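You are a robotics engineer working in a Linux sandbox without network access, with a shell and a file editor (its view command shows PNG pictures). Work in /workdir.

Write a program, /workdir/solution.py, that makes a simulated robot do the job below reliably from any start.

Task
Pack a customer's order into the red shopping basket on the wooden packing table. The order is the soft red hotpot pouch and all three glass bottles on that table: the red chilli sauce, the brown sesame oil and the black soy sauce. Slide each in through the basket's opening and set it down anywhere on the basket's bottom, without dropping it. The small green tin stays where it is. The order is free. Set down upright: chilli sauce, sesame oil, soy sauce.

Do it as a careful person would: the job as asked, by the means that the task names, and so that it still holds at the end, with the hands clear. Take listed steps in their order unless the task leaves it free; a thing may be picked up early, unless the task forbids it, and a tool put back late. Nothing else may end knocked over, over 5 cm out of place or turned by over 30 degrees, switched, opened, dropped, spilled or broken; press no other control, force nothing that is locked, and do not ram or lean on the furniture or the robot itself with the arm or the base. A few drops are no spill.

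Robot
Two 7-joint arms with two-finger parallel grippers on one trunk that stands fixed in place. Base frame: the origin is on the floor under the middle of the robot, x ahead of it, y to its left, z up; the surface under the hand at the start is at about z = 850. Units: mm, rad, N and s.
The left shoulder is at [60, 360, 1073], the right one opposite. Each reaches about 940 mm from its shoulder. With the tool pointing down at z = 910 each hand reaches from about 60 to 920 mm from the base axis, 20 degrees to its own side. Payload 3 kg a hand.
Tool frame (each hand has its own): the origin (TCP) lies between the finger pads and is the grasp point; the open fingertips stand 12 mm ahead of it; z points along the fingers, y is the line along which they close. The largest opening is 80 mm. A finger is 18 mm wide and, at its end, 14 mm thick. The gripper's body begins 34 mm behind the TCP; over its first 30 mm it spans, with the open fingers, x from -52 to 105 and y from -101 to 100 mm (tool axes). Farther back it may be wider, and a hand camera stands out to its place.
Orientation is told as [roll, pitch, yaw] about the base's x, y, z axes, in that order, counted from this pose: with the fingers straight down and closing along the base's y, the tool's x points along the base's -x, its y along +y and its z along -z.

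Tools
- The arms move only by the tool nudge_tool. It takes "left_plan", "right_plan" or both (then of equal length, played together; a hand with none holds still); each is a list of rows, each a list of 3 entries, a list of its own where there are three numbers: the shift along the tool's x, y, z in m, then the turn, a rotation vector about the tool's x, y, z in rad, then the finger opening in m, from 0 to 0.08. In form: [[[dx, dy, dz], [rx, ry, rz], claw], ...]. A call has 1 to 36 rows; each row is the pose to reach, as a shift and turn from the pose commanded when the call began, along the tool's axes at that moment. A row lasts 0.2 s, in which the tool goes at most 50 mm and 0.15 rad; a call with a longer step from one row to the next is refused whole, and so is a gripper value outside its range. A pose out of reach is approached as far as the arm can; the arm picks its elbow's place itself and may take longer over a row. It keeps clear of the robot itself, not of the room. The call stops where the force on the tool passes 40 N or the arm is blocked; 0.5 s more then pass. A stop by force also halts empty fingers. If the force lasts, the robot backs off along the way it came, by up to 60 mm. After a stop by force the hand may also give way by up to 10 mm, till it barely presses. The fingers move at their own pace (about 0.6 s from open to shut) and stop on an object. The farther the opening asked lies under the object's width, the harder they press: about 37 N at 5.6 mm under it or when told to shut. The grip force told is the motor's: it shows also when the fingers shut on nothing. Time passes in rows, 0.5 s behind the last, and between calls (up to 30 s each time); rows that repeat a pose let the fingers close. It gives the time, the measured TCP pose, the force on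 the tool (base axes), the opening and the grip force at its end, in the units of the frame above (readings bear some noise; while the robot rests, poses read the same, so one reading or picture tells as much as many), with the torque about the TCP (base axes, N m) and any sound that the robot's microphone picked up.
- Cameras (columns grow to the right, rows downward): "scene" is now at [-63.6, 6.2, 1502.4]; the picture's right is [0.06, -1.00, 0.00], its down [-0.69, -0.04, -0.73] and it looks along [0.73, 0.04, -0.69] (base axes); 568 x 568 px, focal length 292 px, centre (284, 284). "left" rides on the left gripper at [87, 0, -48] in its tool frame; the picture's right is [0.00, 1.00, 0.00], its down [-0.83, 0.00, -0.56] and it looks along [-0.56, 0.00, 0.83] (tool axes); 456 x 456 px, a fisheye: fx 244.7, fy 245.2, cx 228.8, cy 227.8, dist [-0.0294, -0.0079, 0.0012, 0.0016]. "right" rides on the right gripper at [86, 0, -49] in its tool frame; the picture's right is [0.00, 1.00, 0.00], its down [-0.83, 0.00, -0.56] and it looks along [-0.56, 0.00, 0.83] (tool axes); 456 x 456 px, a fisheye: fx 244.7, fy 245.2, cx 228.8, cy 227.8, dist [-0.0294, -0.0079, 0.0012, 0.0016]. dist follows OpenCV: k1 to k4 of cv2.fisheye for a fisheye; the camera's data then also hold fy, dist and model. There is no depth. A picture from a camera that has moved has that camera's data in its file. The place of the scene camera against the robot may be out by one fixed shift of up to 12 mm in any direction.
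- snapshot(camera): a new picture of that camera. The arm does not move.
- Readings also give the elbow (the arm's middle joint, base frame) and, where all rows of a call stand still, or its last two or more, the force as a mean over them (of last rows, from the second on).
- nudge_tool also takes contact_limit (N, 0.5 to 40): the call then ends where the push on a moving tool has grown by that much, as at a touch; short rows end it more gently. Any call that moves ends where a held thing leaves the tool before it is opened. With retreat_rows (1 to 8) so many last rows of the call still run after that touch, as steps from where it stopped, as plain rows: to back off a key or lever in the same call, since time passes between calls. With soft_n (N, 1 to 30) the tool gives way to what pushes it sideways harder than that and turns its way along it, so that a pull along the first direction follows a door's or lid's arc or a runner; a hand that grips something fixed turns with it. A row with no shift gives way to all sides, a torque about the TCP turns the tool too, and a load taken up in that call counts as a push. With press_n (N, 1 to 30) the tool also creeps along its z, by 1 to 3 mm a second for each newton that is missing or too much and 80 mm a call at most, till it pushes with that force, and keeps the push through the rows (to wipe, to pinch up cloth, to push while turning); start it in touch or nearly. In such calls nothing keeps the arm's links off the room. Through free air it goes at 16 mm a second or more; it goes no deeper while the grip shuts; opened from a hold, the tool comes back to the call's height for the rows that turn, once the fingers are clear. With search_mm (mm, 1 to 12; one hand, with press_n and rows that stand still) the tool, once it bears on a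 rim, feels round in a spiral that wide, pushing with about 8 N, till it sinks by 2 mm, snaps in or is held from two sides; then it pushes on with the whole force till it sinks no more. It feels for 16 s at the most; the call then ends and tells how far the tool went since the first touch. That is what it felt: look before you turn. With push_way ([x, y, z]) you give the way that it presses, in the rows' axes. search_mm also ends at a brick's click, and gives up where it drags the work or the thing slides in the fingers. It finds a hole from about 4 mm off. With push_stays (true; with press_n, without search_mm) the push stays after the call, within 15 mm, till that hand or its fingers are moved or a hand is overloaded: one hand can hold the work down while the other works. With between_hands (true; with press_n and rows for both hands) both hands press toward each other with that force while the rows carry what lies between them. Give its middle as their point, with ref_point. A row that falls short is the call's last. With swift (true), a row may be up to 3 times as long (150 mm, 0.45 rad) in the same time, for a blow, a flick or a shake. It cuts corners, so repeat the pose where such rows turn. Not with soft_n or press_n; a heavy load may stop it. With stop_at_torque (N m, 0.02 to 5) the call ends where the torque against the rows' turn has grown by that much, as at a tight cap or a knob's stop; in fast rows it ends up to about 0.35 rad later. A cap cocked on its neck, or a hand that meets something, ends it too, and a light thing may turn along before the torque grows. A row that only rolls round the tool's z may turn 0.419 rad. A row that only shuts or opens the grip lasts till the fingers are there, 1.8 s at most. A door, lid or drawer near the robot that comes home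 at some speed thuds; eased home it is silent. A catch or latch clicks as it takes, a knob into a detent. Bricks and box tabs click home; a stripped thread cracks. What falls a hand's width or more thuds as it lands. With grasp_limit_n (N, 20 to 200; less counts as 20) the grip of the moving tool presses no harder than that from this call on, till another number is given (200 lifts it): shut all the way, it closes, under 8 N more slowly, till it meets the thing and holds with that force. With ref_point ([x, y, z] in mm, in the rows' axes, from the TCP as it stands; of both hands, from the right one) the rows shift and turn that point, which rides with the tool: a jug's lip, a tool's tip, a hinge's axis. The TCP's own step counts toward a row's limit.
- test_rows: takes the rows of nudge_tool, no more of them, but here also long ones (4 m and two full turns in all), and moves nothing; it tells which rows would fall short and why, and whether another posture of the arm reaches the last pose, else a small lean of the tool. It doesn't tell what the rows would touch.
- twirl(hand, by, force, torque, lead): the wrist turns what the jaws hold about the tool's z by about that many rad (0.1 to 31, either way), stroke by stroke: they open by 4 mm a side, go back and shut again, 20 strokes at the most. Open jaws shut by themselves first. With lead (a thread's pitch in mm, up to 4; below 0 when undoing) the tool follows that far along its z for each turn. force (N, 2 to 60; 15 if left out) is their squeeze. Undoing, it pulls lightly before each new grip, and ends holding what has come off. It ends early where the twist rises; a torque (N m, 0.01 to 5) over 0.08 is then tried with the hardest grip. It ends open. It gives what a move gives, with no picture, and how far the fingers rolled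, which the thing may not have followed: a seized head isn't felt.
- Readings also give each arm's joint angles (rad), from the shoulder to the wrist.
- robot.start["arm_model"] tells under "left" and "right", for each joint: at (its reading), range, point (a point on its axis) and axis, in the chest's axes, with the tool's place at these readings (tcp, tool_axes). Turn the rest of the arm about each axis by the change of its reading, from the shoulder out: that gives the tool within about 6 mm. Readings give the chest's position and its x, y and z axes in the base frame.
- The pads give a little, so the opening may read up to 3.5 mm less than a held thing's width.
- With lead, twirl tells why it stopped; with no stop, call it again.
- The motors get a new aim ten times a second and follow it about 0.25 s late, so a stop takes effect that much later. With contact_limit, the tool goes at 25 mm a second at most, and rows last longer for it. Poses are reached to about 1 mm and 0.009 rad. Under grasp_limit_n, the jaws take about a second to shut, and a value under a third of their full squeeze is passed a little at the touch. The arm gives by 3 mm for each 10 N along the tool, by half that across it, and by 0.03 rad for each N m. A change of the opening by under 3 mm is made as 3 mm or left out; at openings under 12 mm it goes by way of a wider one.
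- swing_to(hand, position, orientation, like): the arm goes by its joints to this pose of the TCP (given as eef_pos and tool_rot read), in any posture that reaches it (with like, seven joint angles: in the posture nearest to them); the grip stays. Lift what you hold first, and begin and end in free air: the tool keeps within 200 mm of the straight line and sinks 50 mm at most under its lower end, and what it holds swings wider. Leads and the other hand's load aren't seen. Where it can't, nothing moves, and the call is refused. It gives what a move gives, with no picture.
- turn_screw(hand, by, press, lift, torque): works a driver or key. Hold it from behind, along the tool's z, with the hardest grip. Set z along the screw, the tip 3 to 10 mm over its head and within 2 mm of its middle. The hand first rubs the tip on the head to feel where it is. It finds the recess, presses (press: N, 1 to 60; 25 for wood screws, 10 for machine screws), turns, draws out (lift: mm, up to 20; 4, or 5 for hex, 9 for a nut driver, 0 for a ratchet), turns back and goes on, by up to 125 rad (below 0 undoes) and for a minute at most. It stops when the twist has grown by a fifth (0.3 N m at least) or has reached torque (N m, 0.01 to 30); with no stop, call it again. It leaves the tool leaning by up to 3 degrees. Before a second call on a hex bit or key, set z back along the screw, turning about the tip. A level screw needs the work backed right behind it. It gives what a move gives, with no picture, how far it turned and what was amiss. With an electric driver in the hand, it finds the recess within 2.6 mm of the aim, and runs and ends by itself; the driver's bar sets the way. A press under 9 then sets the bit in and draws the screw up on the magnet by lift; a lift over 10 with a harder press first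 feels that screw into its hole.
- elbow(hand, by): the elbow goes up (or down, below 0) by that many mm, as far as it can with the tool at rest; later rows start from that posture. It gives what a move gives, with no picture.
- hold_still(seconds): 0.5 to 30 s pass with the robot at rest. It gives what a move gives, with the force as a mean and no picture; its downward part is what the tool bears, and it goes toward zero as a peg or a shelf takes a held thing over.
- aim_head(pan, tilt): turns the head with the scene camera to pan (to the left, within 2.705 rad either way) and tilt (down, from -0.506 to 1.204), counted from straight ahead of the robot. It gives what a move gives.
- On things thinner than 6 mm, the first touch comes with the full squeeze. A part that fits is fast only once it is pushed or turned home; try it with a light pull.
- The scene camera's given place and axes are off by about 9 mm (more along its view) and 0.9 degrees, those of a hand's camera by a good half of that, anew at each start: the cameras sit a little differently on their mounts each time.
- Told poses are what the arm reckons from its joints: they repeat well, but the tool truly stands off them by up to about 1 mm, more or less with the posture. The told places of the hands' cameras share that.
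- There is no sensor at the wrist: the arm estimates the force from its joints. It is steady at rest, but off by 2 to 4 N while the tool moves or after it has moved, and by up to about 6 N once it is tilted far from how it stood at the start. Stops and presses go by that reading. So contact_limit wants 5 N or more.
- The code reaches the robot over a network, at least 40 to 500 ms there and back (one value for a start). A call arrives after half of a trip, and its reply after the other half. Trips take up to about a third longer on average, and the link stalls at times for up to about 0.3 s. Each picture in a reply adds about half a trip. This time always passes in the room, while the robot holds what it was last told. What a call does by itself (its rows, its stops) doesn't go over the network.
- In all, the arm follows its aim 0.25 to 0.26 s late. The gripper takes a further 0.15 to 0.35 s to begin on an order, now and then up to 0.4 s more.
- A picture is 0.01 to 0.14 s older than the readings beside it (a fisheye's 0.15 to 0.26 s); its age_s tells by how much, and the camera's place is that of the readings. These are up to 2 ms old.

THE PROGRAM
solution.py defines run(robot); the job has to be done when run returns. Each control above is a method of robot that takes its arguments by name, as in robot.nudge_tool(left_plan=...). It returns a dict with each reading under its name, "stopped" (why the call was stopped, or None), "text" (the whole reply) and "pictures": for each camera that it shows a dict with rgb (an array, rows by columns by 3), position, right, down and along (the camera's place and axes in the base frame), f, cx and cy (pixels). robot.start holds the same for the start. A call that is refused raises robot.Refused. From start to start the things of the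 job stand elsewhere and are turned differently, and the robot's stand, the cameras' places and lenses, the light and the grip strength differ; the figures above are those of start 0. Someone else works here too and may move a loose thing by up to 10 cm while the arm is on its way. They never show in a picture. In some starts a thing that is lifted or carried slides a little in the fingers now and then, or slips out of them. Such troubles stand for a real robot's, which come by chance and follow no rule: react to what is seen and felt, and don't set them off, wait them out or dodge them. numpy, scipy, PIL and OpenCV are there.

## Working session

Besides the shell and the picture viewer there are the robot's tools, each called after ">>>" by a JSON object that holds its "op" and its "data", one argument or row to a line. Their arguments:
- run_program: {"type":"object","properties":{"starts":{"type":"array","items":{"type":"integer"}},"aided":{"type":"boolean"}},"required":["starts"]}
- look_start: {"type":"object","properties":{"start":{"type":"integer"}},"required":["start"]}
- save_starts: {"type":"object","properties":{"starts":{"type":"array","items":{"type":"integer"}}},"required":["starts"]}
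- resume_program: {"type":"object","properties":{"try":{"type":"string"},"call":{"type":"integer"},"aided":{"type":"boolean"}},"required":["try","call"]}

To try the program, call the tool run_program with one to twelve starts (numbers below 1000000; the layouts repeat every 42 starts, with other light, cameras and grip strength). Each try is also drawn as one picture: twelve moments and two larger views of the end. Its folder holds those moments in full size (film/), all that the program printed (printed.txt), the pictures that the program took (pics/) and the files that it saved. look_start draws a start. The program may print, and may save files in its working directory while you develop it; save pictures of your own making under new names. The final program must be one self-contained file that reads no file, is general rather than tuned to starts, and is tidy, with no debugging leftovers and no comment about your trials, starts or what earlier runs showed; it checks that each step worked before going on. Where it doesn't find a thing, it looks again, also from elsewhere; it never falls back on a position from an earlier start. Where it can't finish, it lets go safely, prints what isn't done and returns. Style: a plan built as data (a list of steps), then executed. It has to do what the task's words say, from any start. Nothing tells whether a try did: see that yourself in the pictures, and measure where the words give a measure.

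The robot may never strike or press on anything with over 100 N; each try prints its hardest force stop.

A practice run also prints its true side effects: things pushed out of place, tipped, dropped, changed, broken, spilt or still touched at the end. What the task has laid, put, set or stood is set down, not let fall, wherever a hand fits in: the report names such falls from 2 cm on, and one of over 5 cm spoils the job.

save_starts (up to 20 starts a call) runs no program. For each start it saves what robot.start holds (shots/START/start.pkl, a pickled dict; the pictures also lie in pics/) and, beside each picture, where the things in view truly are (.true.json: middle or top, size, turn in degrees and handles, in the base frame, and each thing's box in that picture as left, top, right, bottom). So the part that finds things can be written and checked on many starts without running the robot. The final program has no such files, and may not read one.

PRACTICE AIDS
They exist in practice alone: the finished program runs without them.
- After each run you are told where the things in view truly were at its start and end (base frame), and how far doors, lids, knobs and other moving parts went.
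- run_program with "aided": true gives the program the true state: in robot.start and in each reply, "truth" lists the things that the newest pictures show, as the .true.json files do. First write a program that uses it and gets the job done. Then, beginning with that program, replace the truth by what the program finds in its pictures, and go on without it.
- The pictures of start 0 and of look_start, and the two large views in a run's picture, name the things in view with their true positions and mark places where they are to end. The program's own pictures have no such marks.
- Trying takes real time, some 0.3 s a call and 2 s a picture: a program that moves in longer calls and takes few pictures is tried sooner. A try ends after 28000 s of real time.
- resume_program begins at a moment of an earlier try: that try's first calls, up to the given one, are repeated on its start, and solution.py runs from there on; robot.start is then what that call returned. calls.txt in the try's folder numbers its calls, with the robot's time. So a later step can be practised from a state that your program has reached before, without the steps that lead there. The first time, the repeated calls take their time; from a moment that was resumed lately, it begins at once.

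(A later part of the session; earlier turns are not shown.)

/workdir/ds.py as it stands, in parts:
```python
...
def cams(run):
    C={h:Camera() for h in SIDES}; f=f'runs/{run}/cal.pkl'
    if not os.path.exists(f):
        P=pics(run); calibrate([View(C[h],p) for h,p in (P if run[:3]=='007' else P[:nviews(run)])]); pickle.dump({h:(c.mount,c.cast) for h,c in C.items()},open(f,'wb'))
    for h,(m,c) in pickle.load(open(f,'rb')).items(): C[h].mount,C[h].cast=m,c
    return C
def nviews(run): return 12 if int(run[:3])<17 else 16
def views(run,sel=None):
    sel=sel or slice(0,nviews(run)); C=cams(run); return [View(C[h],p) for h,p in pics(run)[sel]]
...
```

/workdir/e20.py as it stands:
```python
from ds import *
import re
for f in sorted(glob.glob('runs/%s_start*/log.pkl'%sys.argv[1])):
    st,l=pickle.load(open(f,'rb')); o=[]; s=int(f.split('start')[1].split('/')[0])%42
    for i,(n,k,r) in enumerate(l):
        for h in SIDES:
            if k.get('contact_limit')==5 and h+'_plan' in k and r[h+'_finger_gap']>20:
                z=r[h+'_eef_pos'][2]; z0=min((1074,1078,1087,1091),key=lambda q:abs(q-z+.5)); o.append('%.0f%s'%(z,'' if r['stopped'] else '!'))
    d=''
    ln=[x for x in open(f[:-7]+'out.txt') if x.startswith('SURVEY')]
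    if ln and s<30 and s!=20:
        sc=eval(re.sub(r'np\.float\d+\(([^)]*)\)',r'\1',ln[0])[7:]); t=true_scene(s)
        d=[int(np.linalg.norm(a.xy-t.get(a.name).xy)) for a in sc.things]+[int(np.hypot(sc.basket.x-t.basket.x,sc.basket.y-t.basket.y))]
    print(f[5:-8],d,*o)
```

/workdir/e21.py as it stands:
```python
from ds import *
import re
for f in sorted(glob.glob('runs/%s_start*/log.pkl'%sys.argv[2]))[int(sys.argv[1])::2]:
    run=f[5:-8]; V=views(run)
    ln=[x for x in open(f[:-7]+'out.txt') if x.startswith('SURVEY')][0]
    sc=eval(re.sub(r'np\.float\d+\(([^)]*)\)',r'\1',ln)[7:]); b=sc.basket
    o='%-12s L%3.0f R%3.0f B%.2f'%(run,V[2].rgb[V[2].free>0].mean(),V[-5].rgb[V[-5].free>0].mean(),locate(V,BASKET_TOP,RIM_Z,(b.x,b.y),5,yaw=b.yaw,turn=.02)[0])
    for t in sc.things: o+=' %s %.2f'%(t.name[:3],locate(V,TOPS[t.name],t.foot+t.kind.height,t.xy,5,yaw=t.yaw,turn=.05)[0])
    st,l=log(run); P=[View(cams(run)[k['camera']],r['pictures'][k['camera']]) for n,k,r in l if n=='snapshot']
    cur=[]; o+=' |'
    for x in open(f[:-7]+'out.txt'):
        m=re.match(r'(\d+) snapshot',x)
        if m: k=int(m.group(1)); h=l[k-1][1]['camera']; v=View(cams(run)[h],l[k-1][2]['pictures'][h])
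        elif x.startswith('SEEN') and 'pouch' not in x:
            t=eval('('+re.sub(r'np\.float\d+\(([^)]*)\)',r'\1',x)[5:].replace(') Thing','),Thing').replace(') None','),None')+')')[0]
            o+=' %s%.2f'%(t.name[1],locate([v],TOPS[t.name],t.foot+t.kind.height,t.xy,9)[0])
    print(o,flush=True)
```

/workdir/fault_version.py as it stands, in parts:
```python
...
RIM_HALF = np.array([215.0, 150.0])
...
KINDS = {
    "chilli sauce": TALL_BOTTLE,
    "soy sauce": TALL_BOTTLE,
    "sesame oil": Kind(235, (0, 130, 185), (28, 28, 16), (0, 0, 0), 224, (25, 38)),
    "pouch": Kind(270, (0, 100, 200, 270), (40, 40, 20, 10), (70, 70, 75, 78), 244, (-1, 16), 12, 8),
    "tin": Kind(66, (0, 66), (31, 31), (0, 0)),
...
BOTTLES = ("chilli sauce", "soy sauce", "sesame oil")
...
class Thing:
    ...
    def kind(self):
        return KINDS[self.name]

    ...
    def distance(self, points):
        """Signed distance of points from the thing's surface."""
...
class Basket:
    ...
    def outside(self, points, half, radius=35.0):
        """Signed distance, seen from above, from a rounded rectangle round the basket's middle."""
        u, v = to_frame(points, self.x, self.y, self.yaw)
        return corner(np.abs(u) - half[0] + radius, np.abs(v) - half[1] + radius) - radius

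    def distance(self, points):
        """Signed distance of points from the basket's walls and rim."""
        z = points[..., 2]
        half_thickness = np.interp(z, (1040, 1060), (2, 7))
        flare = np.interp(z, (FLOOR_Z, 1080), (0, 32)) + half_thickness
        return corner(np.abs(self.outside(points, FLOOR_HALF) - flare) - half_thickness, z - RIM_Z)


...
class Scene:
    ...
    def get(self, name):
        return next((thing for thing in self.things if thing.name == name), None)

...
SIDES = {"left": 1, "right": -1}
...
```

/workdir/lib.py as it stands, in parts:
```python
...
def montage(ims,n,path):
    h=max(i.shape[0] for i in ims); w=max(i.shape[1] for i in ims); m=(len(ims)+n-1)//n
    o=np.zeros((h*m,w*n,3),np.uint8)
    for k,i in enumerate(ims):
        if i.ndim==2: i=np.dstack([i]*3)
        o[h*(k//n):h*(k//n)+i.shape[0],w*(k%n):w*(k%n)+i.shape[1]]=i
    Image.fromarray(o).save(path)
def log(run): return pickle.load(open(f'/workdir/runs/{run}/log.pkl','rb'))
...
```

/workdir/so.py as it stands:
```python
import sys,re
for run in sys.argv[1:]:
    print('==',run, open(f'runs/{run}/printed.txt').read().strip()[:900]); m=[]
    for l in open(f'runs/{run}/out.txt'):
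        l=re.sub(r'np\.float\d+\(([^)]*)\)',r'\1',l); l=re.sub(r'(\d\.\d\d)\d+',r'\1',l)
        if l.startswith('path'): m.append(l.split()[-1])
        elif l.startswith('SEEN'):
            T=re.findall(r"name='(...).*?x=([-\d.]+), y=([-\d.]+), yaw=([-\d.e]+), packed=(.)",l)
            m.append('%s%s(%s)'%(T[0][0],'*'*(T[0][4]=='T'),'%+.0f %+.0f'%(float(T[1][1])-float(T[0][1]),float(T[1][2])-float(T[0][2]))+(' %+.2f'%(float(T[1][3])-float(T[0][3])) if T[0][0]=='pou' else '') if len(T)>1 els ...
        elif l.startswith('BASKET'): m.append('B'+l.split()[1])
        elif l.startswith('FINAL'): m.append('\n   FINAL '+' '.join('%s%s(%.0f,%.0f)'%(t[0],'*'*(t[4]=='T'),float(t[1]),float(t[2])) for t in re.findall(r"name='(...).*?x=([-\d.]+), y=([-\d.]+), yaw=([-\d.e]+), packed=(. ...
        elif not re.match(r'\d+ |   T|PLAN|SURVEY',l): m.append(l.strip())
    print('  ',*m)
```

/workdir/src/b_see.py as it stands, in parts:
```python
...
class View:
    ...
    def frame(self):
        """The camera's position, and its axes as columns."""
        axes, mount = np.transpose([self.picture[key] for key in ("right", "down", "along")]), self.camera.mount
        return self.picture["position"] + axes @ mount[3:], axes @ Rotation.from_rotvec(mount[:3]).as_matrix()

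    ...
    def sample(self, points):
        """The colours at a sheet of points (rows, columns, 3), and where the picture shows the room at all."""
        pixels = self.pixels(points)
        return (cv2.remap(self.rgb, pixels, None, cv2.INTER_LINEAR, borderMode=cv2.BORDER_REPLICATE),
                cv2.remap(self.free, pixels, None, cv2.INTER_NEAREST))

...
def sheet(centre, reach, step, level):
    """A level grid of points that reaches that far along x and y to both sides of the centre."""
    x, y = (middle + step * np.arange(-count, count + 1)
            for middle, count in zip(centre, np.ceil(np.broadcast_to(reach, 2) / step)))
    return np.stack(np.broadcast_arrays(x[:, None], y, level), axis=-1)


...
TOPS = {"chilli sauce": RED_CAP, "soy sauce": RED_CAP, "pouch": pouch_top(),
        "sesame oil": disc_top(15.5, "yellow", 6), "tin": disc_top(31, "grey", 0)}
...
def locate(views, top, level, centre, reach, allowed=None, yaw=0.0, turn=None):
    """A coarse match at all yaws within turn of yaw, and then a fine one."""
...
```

>>> {"op": "run_program", "data": {
  "starts": [19,27,1008,5054,77764,420009,900014,31345]
}}

```text
start 19: the program ran to its end; ended at 372 s after 210 calls; force stops 0; side effects: none; picture: runs/017_start19/film.png
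truly, at the start (base frame, mm): chilli sauce bottle middle [543.0, 150.0, 975.0], turned 0.0 degrees; basket top [610.0, -264.0, 854.0], turned 89.0 degrees; sesame oil bottle middle [581.0, 237.0, 968.0], turned 3.0 degrees; hotpot base pouch middle [723.0, 150.0, 985.0], turned 0.0 degrees; soy sauce bottle middle [698.0, 354.0, 975.0], turned 78.0 degrees; shopping basket right handle middle [613.0, -102.0, 1084.0], turned to 90.0 degrees (shut 90.0, open -12.0); shopping basket middle [610.0, -264.0, 965.0], turned 89.0 degrees; shopping basket left handle middle [605.0, -426.0, 1084.0], turned to 90.0 degrees (shut 90.0, open -12.0); mint tin middle [543.0, 450.0, 883.0], turned 0.0 degrees
truly, at the end (base frame, mm): chilli sauce bottle middle [667.0, -226.0, 979.0], turned -34.0 degrees; sesame oil bottle middle [555.0, -143.0, 971.0], turned -28.0 degrees; hotpot base pouch middle [606.0, -371.0, 987.0]; soy sauce bottle middle [552.0, -224.0, 979.0], turned 29.0 degrees; shopping basket left handle middle [605.0, -426.0, 1084.0], turned to 90.0 degrees (shut 90.0, open -12.0)
truly, parts that move: shopping basket right handle turns from 90 (shut) to -12 (open) degrees: 90 at the start, 90 to 90 on the way, 90 at the end; shopping basket left handle turns from 90 (shut) to -12 (open) degrees: 90 at the start, 90 to 90 on the way, 90 at the end; packing table third bay top drawer slides from 0 (shut) to 336 (open) mm: 0 at the start, 0 to 0 on the way, 0 at the end

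start 27: the program ran to its end; ended at 366 s after 177 calls; force stops 0; side effects: none; picture: runs/017_start27/film.png
truly, at the start (base frame, mm): chilli sauce bottle middle [618.0, 165.0, 975.0], turned -89.0 degrees; basket top [740.0, -133.0, 854.0], turned 77.0 degrees; sesame oil bottle middle [904.0, 313.0, 968.0], turned 180.0 degrees; hotpot base pouch middle [853.0, 192.0, 985.0], turned -1.0 degrees; soy sauce bottle middle [816.0, 438.0, 975.0], turned 90.0 degrees; shopping basket left handle middle [703.0, -290.0, 1084.0], turned to 90.0 degrees (shut 90.0, open -12.0); shopping basket middle [740.0, -133.0, 965.0], turned 77.0 degrees; shopping basket right handle middle [775.0, 25.0, 1084.0], turned to 90.0 degrees (shut 90.0, open -12.0); mint tin middle [688.0, 400.0, 883.0], turned 0.0 degrees; packing table third bay top drawer middle [596.0, -221.0, 706.0], slid to 0.0 (shut 0.0, open 336.0)
truly, at the end (base frame, mm): chilli sauce bottle middle [713.0, -3.0, 979.0], turned -104.0 degrees; basket top [740.0, -133.0, 854.0], turned 77.0 degrees; sesame oil bottle middle [805.0, -109.0, 971.0], turned 136.0 degrees; hotpot base pouch middle [716.0, -247.0, 988.0]; soy sauce bottle middle [822.0, -30.0, 979.0], turned 41.0 degrees; shopping basket left handle middle [703.0, -290.0, 1084.0], turned to 90.0 degrees (shut 90.0, open -12.0); small cooking wine carton middle [900.0, 540.0, 1470.0], turned -89.0 degrees
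truly, parts that move: shopping basket left handle turns from 90 (shut) to -12 (open) degrees: 90 at the start, 90 to 90 on the way, 90 at the end; shopping basket right handle turns from 90 (shut) to -12 (open) degrees: 90 at the start, 90 to 90 on the way, 90 at the end; packing table third bay top drawer slides from 0 (shut) to 336 (open) mm: 0 at the start, 0 to 0 on the way, 0 at the end

start 1008: the program ran to its end; ended at 579 s after 282 calls; force stops 0; side effects: none; picture: runs/017_start1008/film.png
truly, at the start (base frame, mm): chilli sauce bottle middle [661.0, 257.0, 975.0], turned -90.0 degrees; basket top [713.0, -265.0, 854.0], turned -144.0 degrees; sesame oil bottle middle [452.0, 391.0, 968.0], turned 90.0 degrees; hotpot base pouch middle [843.0, 110.0, 985.0], turned -92.0 degrees; soy sauce bottle middle [765.0, 375.0, 975.0], turned 176.0 degrees; shopping basket right handle middle [583.0, -361.0, 1084.0], turned to 90.0 degrees (shut 90.0, open -12.0); shopping basket left handle middle [844.0, -171.0, 1084.0], turned to 90.0 degrees (shut 90.0, open -12.0); shopping basket middle [713.0, -265.0, 965.0], turned -144.0 degrees; mint tin middle [570.0, 452.0, 883.0], turned 0.0 degrees; small dark soy carton middle [900.0, -200.0, 1470.0], turned -91.0 degrees; small noodle carton middle [900.0, 360.0, 1470.0], turned -86.0 degrees
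truly, at the end (base frame, mm): chilli sauce bottle middle [842.0, -240.0, 979.0], turned -135.0 degrees; basket top [713.0, -265.0, 854.0], turned -144.0 degrees; sesame oil bottle middle [779.0, -289.0, 971.0], turned 14.0 degrees; hotpot base pouch middle [650.0, -321.0, 988.0]; soy sauce bottle middle [713.0, -197.0, 979.0], turned 126.0 degrees; shopping basket right handle middle [583.0, -361.0, 1084.0], turned to 90.0 degrees (shut 90.0, open -12.0); small noodle carton middle [900.0, 360.0, 1470.0], turned -86.0 degrees; small cooking wine carton middle [900.0, 640.0, 1470.0], turned -89.0 degrees
truly, parts that move: shopping basket right handle turns from 90 (shut) to -12 (open) degrees: 90 at the start, 90 to 90 on the way, 90 at the end; shopping basket left handle turns from 90 (shut) to -12 (open) degrees: 90 at the start, 90 to 90 on the way, 90 at the end; packing table third bay top drawer slides from 0 (shut) to 336 (open) mm: 0 at the start, 0 to 0 on the way, 0 at the end

start 5054: the program ran to its end; ended at 382 s after 178 calls; force stops 0; side effects: none; picture: runs/017_start5054/film.png
truly, at the start (base frame, mm): chilli sauce bottle middle [501.0, 340.0, 975.0], turned -89.0 degrees; basket top [670.0, -62.0, 854.0], turned 77.0 degrees; sesame oil bottle middle [500.0, 267.0, 968.0], turned -88.0 degrees; hotpot base pouch middle [650.0, 312.0, 985.0], turned -91.0 degrees; soy sauce bottle middle [743.0, 470.0, 975.0], turned 89.0 degrees; shopping basket left handle middle [632.0, -219.0, 1084.0], turned to 90.0 degrees (shut 90.0, open -12.0); shopping basket right handle middle [706.0, 96.0, 1084.0], turned to 90.0 degrees (shut 90.0, open -12.0); shopping basket middle [670.0, -62.0, 965.0], turned 77.0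 degrees; small vinegar carton middle [850.0, 30.0, 1470.0], turned -91.0 degrees; small dark soy carton middle [850.0, -250.0, 1470.0], turned -91.0 degrees; mint tin middle [520.0, 579.0, 883.0], turned 0.0 degrees
truly, at the end (base frame, mm): chilli sauce bottle middle [751.0, 41.0, 979.0], turned -111.0 degrees; basket top [670.0, -62.0, 854.0], turned 77.0 degrees; sesame oil bottle middle [733.0, -37.0, 971.0], turned -118.0 degrees; hotpot base pouch middle [650.0, -157.0, 988.0]; soy sauce bottle middle [644.0, 66.0, 979.0], turned 53.0 degrees; small cooking wine carton middle [850.0, 590.0, 1470.0], turned -89.0 degrees; small noodle carton middle [850.0, 310.0, 1470.0], turned -86.0 degrees; shopping basket left handle middle [632.0, -219.0, 1084.0], turned to 90.0 degrees (shut 90.0, open -12.0); small dark soy carton middle [850.0, -250.0, 1470.0], turned -91.0 degrees
truly, parts that move: shopping basket left handle turns from 90 (shut) to -12 (open) degrees: 90 at the start, 90 to 90 on the way, 90 at the end; shopping basket right handle turns from 90 (shut) to -12 (open) degrees: 90 at the start, 90 to 90 on the way, 90 at the end; packing table third bay top drawer slides from 0 (shut) to 336 (open) mm: 0 at the start, 0 to 0 on the way, 0 at the end

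start 77764: the program ran to its end; ended at 337 s after 176 calls; force stops 0; side effects: none; picture: runs/017_start77764/film.png
truly, at the start (base frame, mm): chilli sauce bottle middle [560.0, 150.0, 975.0], turned 0.0 degrees; sesame oil bottle middle [482.0, 167.0, 968.0], turned -178.0 degrees; hotpot base pouch middle [740.0, 150.0, 985.0], turned 0.0 degrees; soy sauce bottle middle [700.0, 259.0, 975.0], turned -72.0 degrees; shopping basket right handle middle [604.0, -323.0, 1084.0], turned to 90.0 degrees (shut 90.0, open -12.0); shopping basket middle [658.0, -171.0, 965.0], turned -110.0 degrees; shopping basket left handle middle [714.0, -19.0, 1084.0], turned to 90.0 degrees (shut 90.0, open -12.0); mint tin middle [560.0, 450.0, 883.0], turned 0.0 degrees; packing table third bay top drawer middle [546.0, -171.0, 706.0], slid to 0.0 (shut 0.0, open 336.0)
truly, at the end (base frame, mm): chilli sauce bottle middle [722.0, -153.0, 979.0], turned -43.0 degrees; basket top [658.0, -171.0, 854.0], turned -110.0 degrees; sesame oil bottle middle [754.0, -77.0, 971.0], turned -178.0 degrees; hotpot base pouch middle [611.0, -273.0, 988.0]; soy sauce bottle middle [646.0, -41.0, 979.0], turned -99.0 degrees; shopping basket right handle middle [604.0, -323.0, 1084.0], turned to 90.0 degrees (shut 90.0, open -12.0); small cooking wine carton middle [850.0, 590.0, 1470.0], turned -89.0 degrees; small noodle carton middle [850.0, 310.0, 1470.0], turned -86.0 degrees; small dark soy carton middle [850.0, -250.0, 1470.0], turned -91.0 degrees
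truly, parts that move: shopping basket right handle turns from 90 (shut) to -12 (open) degrees: 90 at the start, 90 to 90 on the way, 90 at the end; shopping basket left handle turns from 90 (shut) to -12 (open) degrees: 90 at the start, 90 to 90 on the way, 90 at the end; packing table third bay top drawer slides from 0 (shut) to 336 (open) mm: 0 at the start, 0 to 0 on the way, 0 at the end

start 420009: the program ran to its end; ended at 341 s after 177 calls; force stops 0; side effects: none; picture: runs/017_start420009/film.png
truly, at the start (base frame, mm): chilli sauce bottle middle [630.0, -84.0, 975.0], turned 90.0 degrees; basket top [653.0, -348.0, 854.0], turned 6.0 degrees; sesame oil bottle middle [760.0, 21.0, 968.0], turned -180.0 degrees; hotpot base pouch middle [750.0, -62.0, 985.0], turned 0.0 degrees; soy sauce bottle middle [737.0, 110.0, 975.0], turned 24.0 degrees; shopping basket left handle middle [492.0, -365.0, 1084.0], turned to 90.0 degrees (shut 90.0, open -12.0); shopping basket middle [653.0, -348.0, 965.0], turned 6.0 degrees; shopping basket right handle middle [814.0, -329.0, 1084.0], turned to 90.0 degrees (shut 90.0, open -12.0); mint tin middle [570.0, 238.0, 883.0], turned 0.0 degrees; small noodle carton middle [900.0, 260.0, 1470.0], turned -86.0 degrees; small vinegar carton middle [900.0, -20.0, 1470.0], turned -91.0 degrees; small dark soy carton middle [900.0, -300.0, 1470.0], turned -91.0 degrees
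truly, at the end (base frame, mm): chilli sauce bottle middle [529.0, -305.0, 979.0], turned 72.0 degrees; sesame oil bottle middle [539.0, -416.0, 971.0], turned 115.0 degrees; hotpot base pouch middle [755.0, -342.0, 988.0]; soy sauce bottle middle [619.0, -410.0, 979.0], turned -30.0 degrees; shopping basket left handle middle [492.0, -365.0, 1084.0], turned to 90.0 degrees (shut 90.0, open -12.0); small cooking wine carton middle [900.0, 540.0, 1470.0], turned -89.0 degrees
truly, parts that move: shopping basket left handle turns from 90 (shut) to -12 (open) degrees: 90 at the start, 90 to 90 on the way, 90 at the end; shopping basket right handle turns from 90 (shut) to -12 (open) degrees: 90 at the start, 90 to 90 on the way, 90 at the end; packing table third bay top drawer slides from 0 (shut) to 336 (open) mm: 0 at the start, 0 to 0 on the way, 0 at the end

start 900014: the program ran to its end; ended at 443 s after 214 calls; force stops 0; side effects: none; picture: runs/017_start900014/film.png
truly, at the start (base frame, mm): chilli sauce bottle middle [526.0, 144.0, 975.0], turned -89.0 degrees; basket top [744.0, -173.0, 854.0], turned 34.0 degrees; sesame oil bottle middle [587.0, 276.0, 968.0], turned 97.0 degrees; hotpot base pouch middle [782.0, 179.0, 985.0], turned -1.0 degrees; soy sauce bottle middle [833.0, 334.0, 975.0], turned 20.0 degrees; shopping basket left handle middle [609.0, -262.0, 1084.0], turned to 90.0 degrees (shut 90.0, open -12.0); shopping basket middle [744.0, -173.0, 965.0], turned 34.0 degrees; shopping basket right handle middle [878.0, -82.0, 1084.0], turned to 90.0 degrees (shut 90.0, open -12.0); mint tin middle [588.0, 500.0, 883.0], turned 0.0 degrees; packing table third bay top drawer middle [646.0, -121.0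, 706.0], slid to 0.0 (shut 0.0, open 336.0)
truly, at the end (base frame, mm): chilli sauce bottle middle [674.0, -286.0, 979.0], turned -129.0 degrees; sesame oil bottle middle [873.0, -151.0, 971.0], turned 46.0 degrees; hotpot base pouch middle [782.0, -84.0, 988.0]; soy sauce bottle middle [613.0, -193.0, 979.0], turned -23.0 degrees; shopping basket left handle middle [609.0, -262.0, 1084.0], turned to 90.0 degrees (shut 90.0, open -12.0)
truly, parts that move: shopping basket left handle turns from 90 (shut) to -12 (open) degrees: 90 at the start, 90 to 90 on the way, 90 at the end; shopping basket right handle turns from 90 (shut) to -12 (open) degrees: 90 at the start, 90 to 90 on the way, 90 at the end; packing table third bay top drawer slides from 0 (shut) to 336 (open) mm: 0 at the start, 0 to 0 on the way, 0 at the end

start 31345: the program ran to its end; ended at 490 s after 249 calls; force stops 0; side effects: none; picture: runs/017_start31345/film.png
truly, at the start (base frame, mm): chilli sauce bottle middle [520.0, 95.0, 975.0], turned 0.0 degrees; basket top [661.0, -237.0, 854.0], turned 23.0 degrees; sesame oil bottle middle [433.0, 103.0, 968.0], turned -94.0 degrees; hotpot base pouch middle [783.0, 196.0, 985.0], turned -89.0 degrees; soy sauce bottle middle [612.0, 289.0, 975.0], turned 179.0 degrees; shopping basket left handle middle [512.0, -300.0, 1084.0], turned to 90.0 degrees (shut 90.0, open -12.0); shopping basket middle [661.0, -237.0, 965.0], turned 23.0 degrees; shopping basket right handle middle [809.0, -172.0, 1084.0], turned to 90.0 degrees (shut 90.0, open -12.0); mint tin middle [520.0, 395.0, 883.0], turned 0.0 degrees; small dark soy carton middle [850.0, -250.0, 1470.0], turned -91.0 degrees; small vinegar carton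 middle [850.0, 30.0, 1470.0], turned -91.0 degrees
truly, at the end (base frame, mm): chilli sauce bottle middle [750.0, -138.0, 979.0], turned -27.0 degrees; basket top [661.0, -237.0, 854.0], turned 23.0 degrees; sesame oil bottle middle [723.0, -274.0, 971.0], turned -153.0 degrees; hotpot base pouch middle [573.0, -274.0, 988.0]; soy sauce bottle middle [676.0, -170.0, 979.0], turned 161.0 degrees; shopping basket left handle middle [512.0, -300.0, 1084.0], turned to 90.0 degrees (shut 90.0, open -12.0); small cooking wine carton middle [850.0, 590.0, 1470.0], turned -89.0 degrees; small noodle carton middle [850.0, 310.0, 1470.0], turned -86.0 degrees; small dark soy carton middle [850.0, -250.0, 1470.0], turned -91.0 degrees
truly, parts that move: shopping basket left handle turns from 90 (shut) to -12 (open) degrees: 90 at the start, 90 to 90 on the way, 90 at the end; shopping basket right handle turns from 90 (shut) to -12 (open) degrees: 90 at the start, 90 to 90 on the way, 90 at the end; packing table third bay top drawer slides from 0 (shut) to 336 (open) mm: 0 at the start, 0 to 0 on the way, 0 at the end
Looking again: there is no room to carry the pouch.
```

```bash
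cd /workdir; python3 so.py $(ls runs | grep ^017) | cut -c1-700; python3 e20.py '017'; (python3 e21.py 0 017 > p0.txt & python3 e21.py 1 017 > p1.txt; wait); cat p0.txt p1.txt; python3 - <<'EOF'
from ds import *
for f in sorted(glob.glob('runs/017*')):
    run=f[5:]; print(run,[ (c.mount*[1e3,1e3,1e3,1,1,1]).round(0) for c in cams(run).values()])
EOF
```

```text
== 017_start1008 
   27.7 chi(+0 +0) 26.0 chi(-1 -0) 27.6 27.9 chi(+0 -2) 20.7 B0.44 B0.43 chi*(-3 -1) 26.3 26.8 ses(+0 -2) 26.0 ses(-1 +2) 27.8 27.8 ses(+2 +0) 20.0 B0.53 ses*(+0 -2) 26.7 27.4 soy(+0 +1) 26.0 soy(+2 -2) 27.5 28.0 soy(+2 -2) 21.3 B0.51 soy*(-2 -3) 27.5 20.3 pou(+2 -2 +0.03) 24.0 pou(-8 +4 -0.21) 24.0 22.5 pou(-9 +2 +0.05) 25.4 B0.62 pou*(NONE) 26.9 
   FINAL chi*(839,-239) pou*(638,-319) ses*(777,-289) soy*(710,-197) tin(569,452)
== 017_start19 
   27.8 chi(+0 +0) 20.3 B0.56 chi*(-2 -1) 27.8 27.8 ses(-0 -2) 23.7 B0.64 ses*(-1 +0) 27.7 22.5 pou(-2 -1 +0.02) 25.7 pou(+5 +7 -0.10) 26.6 22.6 pou(-0 -0 +0.06) 21.7 B0.49 pou*(+10 +4 +0.19) 26.6 27.3 soy(+1 +0) 19.7 B0.55 soy*(-2 +0) 27.4 
   FINAL chi*(666,-225) pou*(618,-371) ses*(554,-142) soy*(550,-223) tin(542,452)
== 017_start27 
   22.8 pou(+6 +0 +0.00) 19.2 B0.36 B0.39 pou*(-0 -4 -0.09) 26.9 11.9 ses(+2 -0) 23.1 B0.57 ses*(+2 -3) 26.5 26.7 soy(+2 +0) 20.0 B0.61 soy*(+0 -3) 26.3 27.8 chi(+2 +0) 19.7 B0.61 chi*(+4 +2) 26.9 
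   FINAL chi*(712,-3) pou*(713,-246) ses*(804,-108) soy*(821,-30) tin(689,400)
== 017_start31345 Looking again: there is no room to carry the pouch.
   28.1 ses(-0 -1) 24.2 B0.57 ses*(+0 +2) 27.2 28.0 chi(-1 +0) 19.8 B0.53 chi*(-3 +1) 27.1 26.4 soy(+0 +0) 16.0 B0.58 soy*(-2 +0) 27.5 15.9 pou(+3 +2 +0.00) -30.6 23.0 15.9 pou(+3 +2 +0.00) 25.6 pou(-0 +4 -0.11) 26.7 22.5 pou(+4 +0 -0.01) 25.4 B0.57 pou*(-5 +5 +0.10) 27.1 
   FINAL chi*(748,-137) pou*(572,-268) ses*(721,-273) soy*(674,-168) tin(520,396)
== 017_start420009 
   28.2 chi(+0 +1) 19.7 B0.54 chi*(+0 +1) 27.4 22.5 pou(+3 +0 -0.06) 19.0 B0.50 pou*(+0 -2 +0.22) 25.9 27.1 soy(+0 +0) 20.1 B0.48 soy*(-2 -2) 26.8 26.5 ses(-2 -1) 20.0 B0.55 ses*(-2 +2) 25.3 
   FINAL chi*(529,-306) pou*(744,-339) ses*(539,-417) soy*(619,-410) tin(571,238)
== 017_start5054 
   27.3 ses(+3 -3) 19.0 B0.52 ses*(+1 -2) 27.3 26.0 chi(-1 -2) 20.0 B0.64 chi*(-3 -2) 26.6 20.7 pou(-0 +2 -0.02) 25.3 B0.68 pou*(+2 +2 +0.24) 25.9 27.1 soy(+0 -2) 20.3 B0.62 soy*(-1 +0) 27.6 
   FINAL chi*(749,40) pou*(650,-151) ses*(730,-37) soy*(641,65) tin(520,582)
== 017_start77764 
   27.1 ses(+0 -0) 23.7 B0.60 ses*(+2 +1) 26.4 27.8 chi(-2 +0) 20.0 B0.62 chi*(-2 -0) 26.7 20.0 pou(-2 -3 +0.00) 21.7 B0.55 pou*(-10 +2 -0.01) 26.7 27.4 soy(-2 +0) 20.4 B0.62 soy*(-2 +0) 27.5 
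   FINAL chi*(721,-153) pou*(608,-274) ses*(753,-76) soy*(644,-42) tin(559,452)
== 017_start900014 
   27.9 chi(+0 -2) 20.8 B0.59 chi*(+1 +0) 27.3 27.2 ses(+1 -2) 22.5 B0.41 B0.56 ses*(-2 +0) 26.7 22.5 pou(-1 -0 -0.02) 25.6 pou(-3 +2 +0.18) 27.7 26.9 soy(+0 -1) 20.1 B0.61 soy*(-0 -2) 27.0 22.5 pou(+1 +1 +0.01) 20.7 B0.51 pou*(-1 +2 +0.04) 26.9 
   FINAL chi*(672,-285) pou*(781,-87) ses*(872,-150) soy*(612,-193) tin(588,502)
017_start1008 [1, 5, 2, 1, 0, 1] 1087 1091 1074 1076 1088 1088
017_start19 [1, 3, 1, 2, 2, 1] 1091 1077 1090
017_start27 [1, 6, 2, 2, 0, 0] 1078 1094 1092
017_start31345 [0, 3, 1, 0, 0, 1] 1078 1091 1091
017_start420009 [0, 0, 1, 1, 1, 1] 1091 1091 1080
017_start5054 [0, 3, 1, 1, 2, 1] 1078 1090 1091
017_start77764 [1, 4, 3, 1, 1, 1] 1078 1092 1090
017_start900014  1091 1078 1091
017_start1008 L117 R 88 B0.63 chi 0.72 pou 0.71 ses 0.50 soy 0.70 tin 0.56 | h0.97 h0.96 h0.96 h0.91 e0.84 e0.84 e0.87 e0.95 o0.97 o0.96 o0.96 o0.74
017_start27  L110 R 88 B0.65 chi 0.74 pou 0.63 ses 0.60 soy 0.73 tin 0.55 | e0.89 e0.97 o0.96 o0.76 h0.95 h0.78
017_start420009 L114 R 74 B0.58 chi 0.65 pou 0.61 ses 0.70 soy 0.77 tin 0.62 | h0.95 h0.74 o0.95 o0.83 e0.88 e0.88
017_start77764 L135 R 92 B0.68 chi 0.67 pou 0.50 ses 0.37 soy 0.74 tin 0.59 | e0.87 e0.92 h0.94 h0.89 o0.94 o0.69
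017_start19  L103 R 75 B0.68 chi 0.73 pou 0.48 ses 0.62 soy 0.79 tin 0.58 | h0.96 h0.89 e0.92 e0.92 o0.98 o0.77
017_start31345 L110 R 80 B0.64 chi 0.73 pou 0.58 ses 0.59 soy 0.77 tin 0.69 | e0.86 e0.94 h0.96 h0.84 o0.96 o0.86
017_start5054 L 92 R 77 B0.66 chi 0.77 pou 0.68 ses 0.68 soy 0.78 tin 0.59 | e0.94 e0.96 h0.97 h0.85 o0.97 o0.68
017_start900014 L133 R 95 B0.64 chi 0.77 pou 0.55 ses 0.59 soy 0.78 tin 0.62 | h0.95 h0.60 e0.86 e0.96 o0.97 o0.76
017_start1008 [array([-0.,  5.,  6.,  2., -0., -6.]), array([  2.,  -2., -12.,  -1.,   1.,   5.])]
017_start19 [array([-0.,  9., -3.,  1.,  1., -1.]), array([ 9., -2., 13.,  0.,  5., -4.])]
017_start27 [array([ 4.,  0., -1.,  4., -4., 17.]), array([-8., -0.,  2., -0., -1.,  3.])]
017_start31345 [array([-6.,  5., -4., -2.,  2.,  8.]), array([ 6.,  7.,  9., -3.,  0., -2.])]
017_start420009 [array([-3.,  7.,  6.,  2., -0., -6.]), array([ 1., -0.,  4.,  3.,  0., -0.])]
017_start5054 [array([ 4.,  5.,  2., -1.,  1., -4.]), array([-1., -3., -3.,  3.,  0., 10.])]
017_start77764 [array([ 5.,  1.,  3., -0., -3.,  5.]), array([ -5.,   6.,   7.,   3.,   2., -12.])]
017_start900014 [array([  2., -10.,  -1.,   4.,   3.,  11.]), array([ 2.,  5., -1.,  3., -4., 12.])]
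```

```bash
cd /workdir; python3 - <<'EOF'
from ds import *
run='017_start77764'; V=views(run); ims=[]; p=np.array([482,167,1082.])
for i,v in enumerate(V):
    if v.sample(p[None,None])[1][0,0]:
        rgb,_=v.sample(sheet(p[:2],45,0.6,p[2])); rgb=rgb[::-1,::-1].copy(); s=locate([v],TOPS['sesame oil'],1085,p[:2],6)
        cv2.putText(rgb,'%d %.2f'%(i,s[0]),(5,20),0,0.6,(0,255,0),2); ims.append(rgb); print(i,s[1],np.linalg.norm(v.picture['position']-p).round())
montage(ims,5,'v/a.png')
print(locate(V,TOPS['sesame oil'],1085,p[:2],6),locate(V,replace(TOPS['sesame oil'],colour='wood'),1085,p[:2],6))
EOF
```

```text
0 [481.5 164. ] 349.0
4 [480.5 165. ] 438.0
5 [479.  165.5] 384.0
8 [480.5 168.5] 375.0
12 [478.5 174. ] 561.0
13 [477.5 169. ] 434.0
14 [477.5 168.5] 409.0
15 [479. 170.] 464.0
(np.float32(0.37576628), array([478.5, 167.5]), 0.0) (np.float32(0.37576628), array([478.5, 167.5]), 0.0)
```

View /workdir/v/a.png

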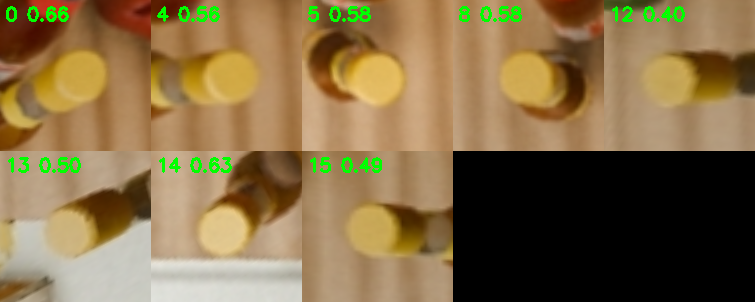

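```bash
cd /workdir; cat > e37.py <<'EOF'
from ds import *
rows=[]
for f in sorted(glob.glob('runs/01[4-7]_start*/log.pkl')):
    st,l=pickle.load(open(f,'rb')); o=[]
    for i,(n,k,r) in enumerate(l):
        for h in SIDES:
            p=k.get(h+'_plan')
            if p and p[0][2]==0 and not np.any(p[-1][0]) and r[h+'_finger_gap']<20 and i+2<len(l) and h+'_force' in l[i+1][2]:
                r1=l[i+1][2]; o.append('%.1f/%.0f dF%.1f'%(r[h+'_finger_gap'],r[h+'_grasp_force'],r1[h+'_force'][2]-r[h+'_force'][2]))
    rows.append(f[5:8]+' '+f[14:-8]+': '+', '.join(o))
print('\n'.join(rows))
EOF
python3 e37.py | paste - - | cut -c1-200; cat > e38.py <<'EOF'
from ds import *
import re
for f in sorted(glob.glob('runs/01[457]_start*/log.pkl'))[int(sys.argv[1])::2]:
    run=f[5:-8]; n=nviews(run)-2; V=views(run,slice(-n,None))
    ln=[x for x in open(f[:-7]+'out.txt') if x.startswith('SURVEY')][-1]
    sc=eval(re.sub(r'np\.float\d+\(([^)]*)\)',r'\1',ln)[7:])
    s,xy,yaw=locate(V,TOPS['pouch'],1120,(sc.back-300,150),(300,680),lambda p:sc.basket.outside(p,RIM_HALF)>8)
    p=sc.get('pouch'); s2=locate(V,TOPS['pouch'],1124,p.xy,45,yaw=p.yaw,turn=.5)[0]
    print(run,'table %.2f'%s,'out %.0f'%sc.basket.outside(xy,RIM_HALF),'basket %.2f'%s2,flush=True)
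EOF
(python3 e38.py 0 > p0.txt & python3 e38.py 1 > p1.txt; wait); cat p0.txt p1.txt | sort | paste - -
```

```text
014 12: 1.9/20 dF-6.5	014 13: 1.9/5 dF0.9, 1.4/42 dF-7.7, 1.4/42 dF-6.7, 1.7/42 dF-7.5
014 18: 1.6/21 dF-5.3	014 19: 1.4/27 dF-6.3
014 20: 1.9/22 dF-3.7	014 22: 1.7/24 dF-3.4
014 23: 1.8/37 dF-2.7	014 25: 1.7/25 dF-3.3, 1.7/25 dF-4.7
014 4: 1.6/38 dF-3.8	014 7: 1.6/33 dF-4.1, 1.6/36 dF-5.4
015 24: 1.6/33 dF-4.2	015 26: 2.0/29 dF-3.4
015 27: 1.9/23 dF-2.5	015 28: 1.8/43 dF-3.7
015 29: 1.5/33 dF-6.6	015 47: 1.8/21 dF-4.3
015 48: 1.8/24 dF-3.5, 1.8/24 dF-4.9	015 50: 1.4/39 dF-3.9
015 55: 1.9/19 dF-2.8, 1.7/21 dF-1.9	015 67: 1.8/25 dF-3.2, 1.8/22 dF-6.1
016 1008: 0.0/27 dF18.7, 1.4/39 dF-3.1, 0.0/30 dF0.0, 1.6/38 dF-5.4, 1.6/39 dF-3.2	016 1011: 1.8/35 dF-7.0, 0.0/27 dF1.8, 1.4/35 dF-3.4, 0.0/27 dF-0.2, 1.4/35 dF-4.5
016 1013: 0.0/22 dF22.9, 1.7/30 dF-6.9, 0.0/23 dF-0.1, 1.6/31 dF-4.9, 1.6/30 dF-5.8	017 1008: 1.0/39 dF-4.5, 1.6/38 dF-5.2
017 19: 1.4/40 dF-3.9, 1.4/40 dF-4.3	017 27: 1.9/23 dF-6.5
017 31345: 1.9/35 dF-8.3, 1.7/35 dF-4.4	017 420009: 1.8/22 dF-8.6
017 5054: 1.6/24 dF-6.5	017 77764: 1.6/41 dF-3.7
017 900014: 1.3/40 dF-5.6, 1.3/40 dF-8.0	
014_start12 table 0.23 out 639 basket 0.30	014_start13 table 0.21 out 10 basket 0.44
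014_start18 table 0.23 out 846 basket 0.57	014_start19 table 0.32 out 686 basket 0.53
014_start20 table 0.23 out 486 basket 0.25	014_start22 table 0.19 out 564 basket 0.52
014_start23 table 0.21 out 692 basket 0.51	014_start25 table 0.32 out 10 basket 0.60
014_start4 table 0.25 out 698 basket 0.30	014_start7 table 0.25 out 693 basket 0.34
015_start24 table 0.23 out 708 basket 0.53	015_start26 table 0.23 out 13 basket 0.47
015_start27 table 0.30 out 8 basket 0.37	015_start28 table 0.26 out 724 basket 0.51
015_start29 table 0.25 out 443 basket 0.54	015_start47 table 0.27 out 685 basket 0.37
015_start48 table 0.32 out 530 basket 0.42	015_start50 table 0.21 out 15 basket 0.50
015_start55 table 0.24 out 657 basket 0.40	015_start67 table 0.35 out 11 basket 0.56
017_start1008 table 0.21 out 697 basket 0.21	017_start19 table 0.20 out 689 basket 0.37
017_start27 table 0.16 out 507 basket 0.54	017_start31345 table 0.18 out 670 basket 0.44
017_start420009 table 0.20 out 13 basket 0.41	017_start5054 table 0.18 out 476 basket 0.36
017_start77764 table 0.16 out 573 basket 0.45	017_start900014 table 0.25 out 603 basket 0.56
```

```bash
cd /workdir; cat > e39.py <<'EOF'
from ds import *
import re
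for f in sorted(glob.glob('runs/01[457]_start*/log.pkl'))[int(sys.argv[1])::2]:
    run=f[5:-8]; n=nviews(run); o=run
    ln=[x for x in open(f[:-7]+'out.txt') if x.startswith('SURVEY')]
    for V,line in ((views(run,slice(2,n)),ln[0]),(views(run,slice(2-n,None)),ln[-1])):
        sc=eval(re.sub(r'np\.float\d+\(([^)]*)\)',r'\1',line)[7:])
        def allowed(places):
            return np.all([x.distance(places*(1,1,0)+(0,0,950))>10 for x in sc.things]+[sc.basket.outside(places,RIM_HALF)>8],axis=0)
        o+=' |'
        for name in ('soy sauce','sesame oil'):
            o+=' %.2f'%locate(V,TOPS[name],850+KINDS[name].height,(sc.back-300,150),(300,680),allowed)[0]
    o+=' | packed '+' '.join('%.2f'%locate(V,TOPS[t.name],854+t.kind.height,t.xy,6)[0] for t in sc.things if t.name in BOTTLES)
    print(o,flush=True)
EOF
(python3 e39.py 0 > p0.txt & python3 e39.py 1 > p1.txt; wait); cat p0.txt p1.txt | sort
```

```text
014_start12 | 0.25 0.08 | 0.15 0.06 | packed 0.66 0.72 0.58
014_start13 | 0.16 0.12 | 0.15 0.08 | packed 0.78 0.80 0.59
014_start18 | 0.12 0.13 | 0.11 0.14 | packed 0.60 0.81 0.48
014_start19 | 0.16 0.19 | 0.13 0.15 | packed 0.44 0.51 0.50
014_start20 | 0.14 0.11 | 0.13 0.12 | packed 0.71 0.80 0.63
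014_start22 | 0.13 0.17 | 0.10 0.17 | packed 0.68 0.74 0.53
014_start23 | 0.14 0.07 | 0.13 0.07 | packed 0.66 0.82 0.53
014_start25 | 0.11 0.10 | 0.12 0.09 | packed 0.63 0.75 0.61
014_start4 | 0.16 0.11 | 0.17 0.12 | packed 0.68 0.75 0.53
014_start7 | 0.11 0.15 | 0.14 0.04 | packed 0.66 0.74 0.60
015_start24 | 0.15 0.16 | 0.16 0.17 | packed 0.66 0.76 0.73
015_start26 | 0.10 0.05 | 0.10 0.05 | packed 0.58 0.71 0.47
015_start27 | 0.12 0.16 | 0.12 0.08 | packed 0.67 0.74 0.67
015_start28 | 0.11 0.10 | 0.13 0.11 | packed 0.67 0.74 0.61
015_start29 | 0.17 0.18 | 0.14 0.13 | packed 0.60 0.72 0.53
015_start47 | 0.17 0.18 | 0.18 0.07 | packed 0.64 0.74 0.60
015_start48 | 0.15 0.15 | 0.17 0.10 | packed 0.69 0.78 0.65
015_start50 | 0.17 0.16 | 0.15 0.17 | packed 0.71 0.78 0.67
015_start55 | 0.15 0.15 | 0.16 0.15 | packed 0.64 0.79 0.60
015_start67 | 0.16 0.12 | 0.16 0.11 | packed 0.72 0.79 0.63
017_start1008 | 0.10 0.13 | 0.10 0.10 | packed 0.52 0.74 0.59
017_start19 | 0.09 0.14 | 0.10 0.13 | packed 0.66 0.70 0.61
017_start27 | 0.10 0.15 | 0.09 0.09 | packed 0.68 0.73 0.65
017_start31345 | 0.12 0.08 | 0.12 0.07 | packed 0.62 0.75 0.64
017_start420009 | 0.10 0.08 | 0.10 0.06 | packed 0.61 0.78 0.60
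017_start5054 | 0.11 0.09 | 0.11 0.07 | packed 0.64 0.74 0.64
017_start77764 | 0.09 0.13 | 0.08 0.11 | packed 0.59 0.71 0.65
017_start900014 | 0.13 0.07 | 0.12 0.09 | packed 0.71 0.78 0.66
```

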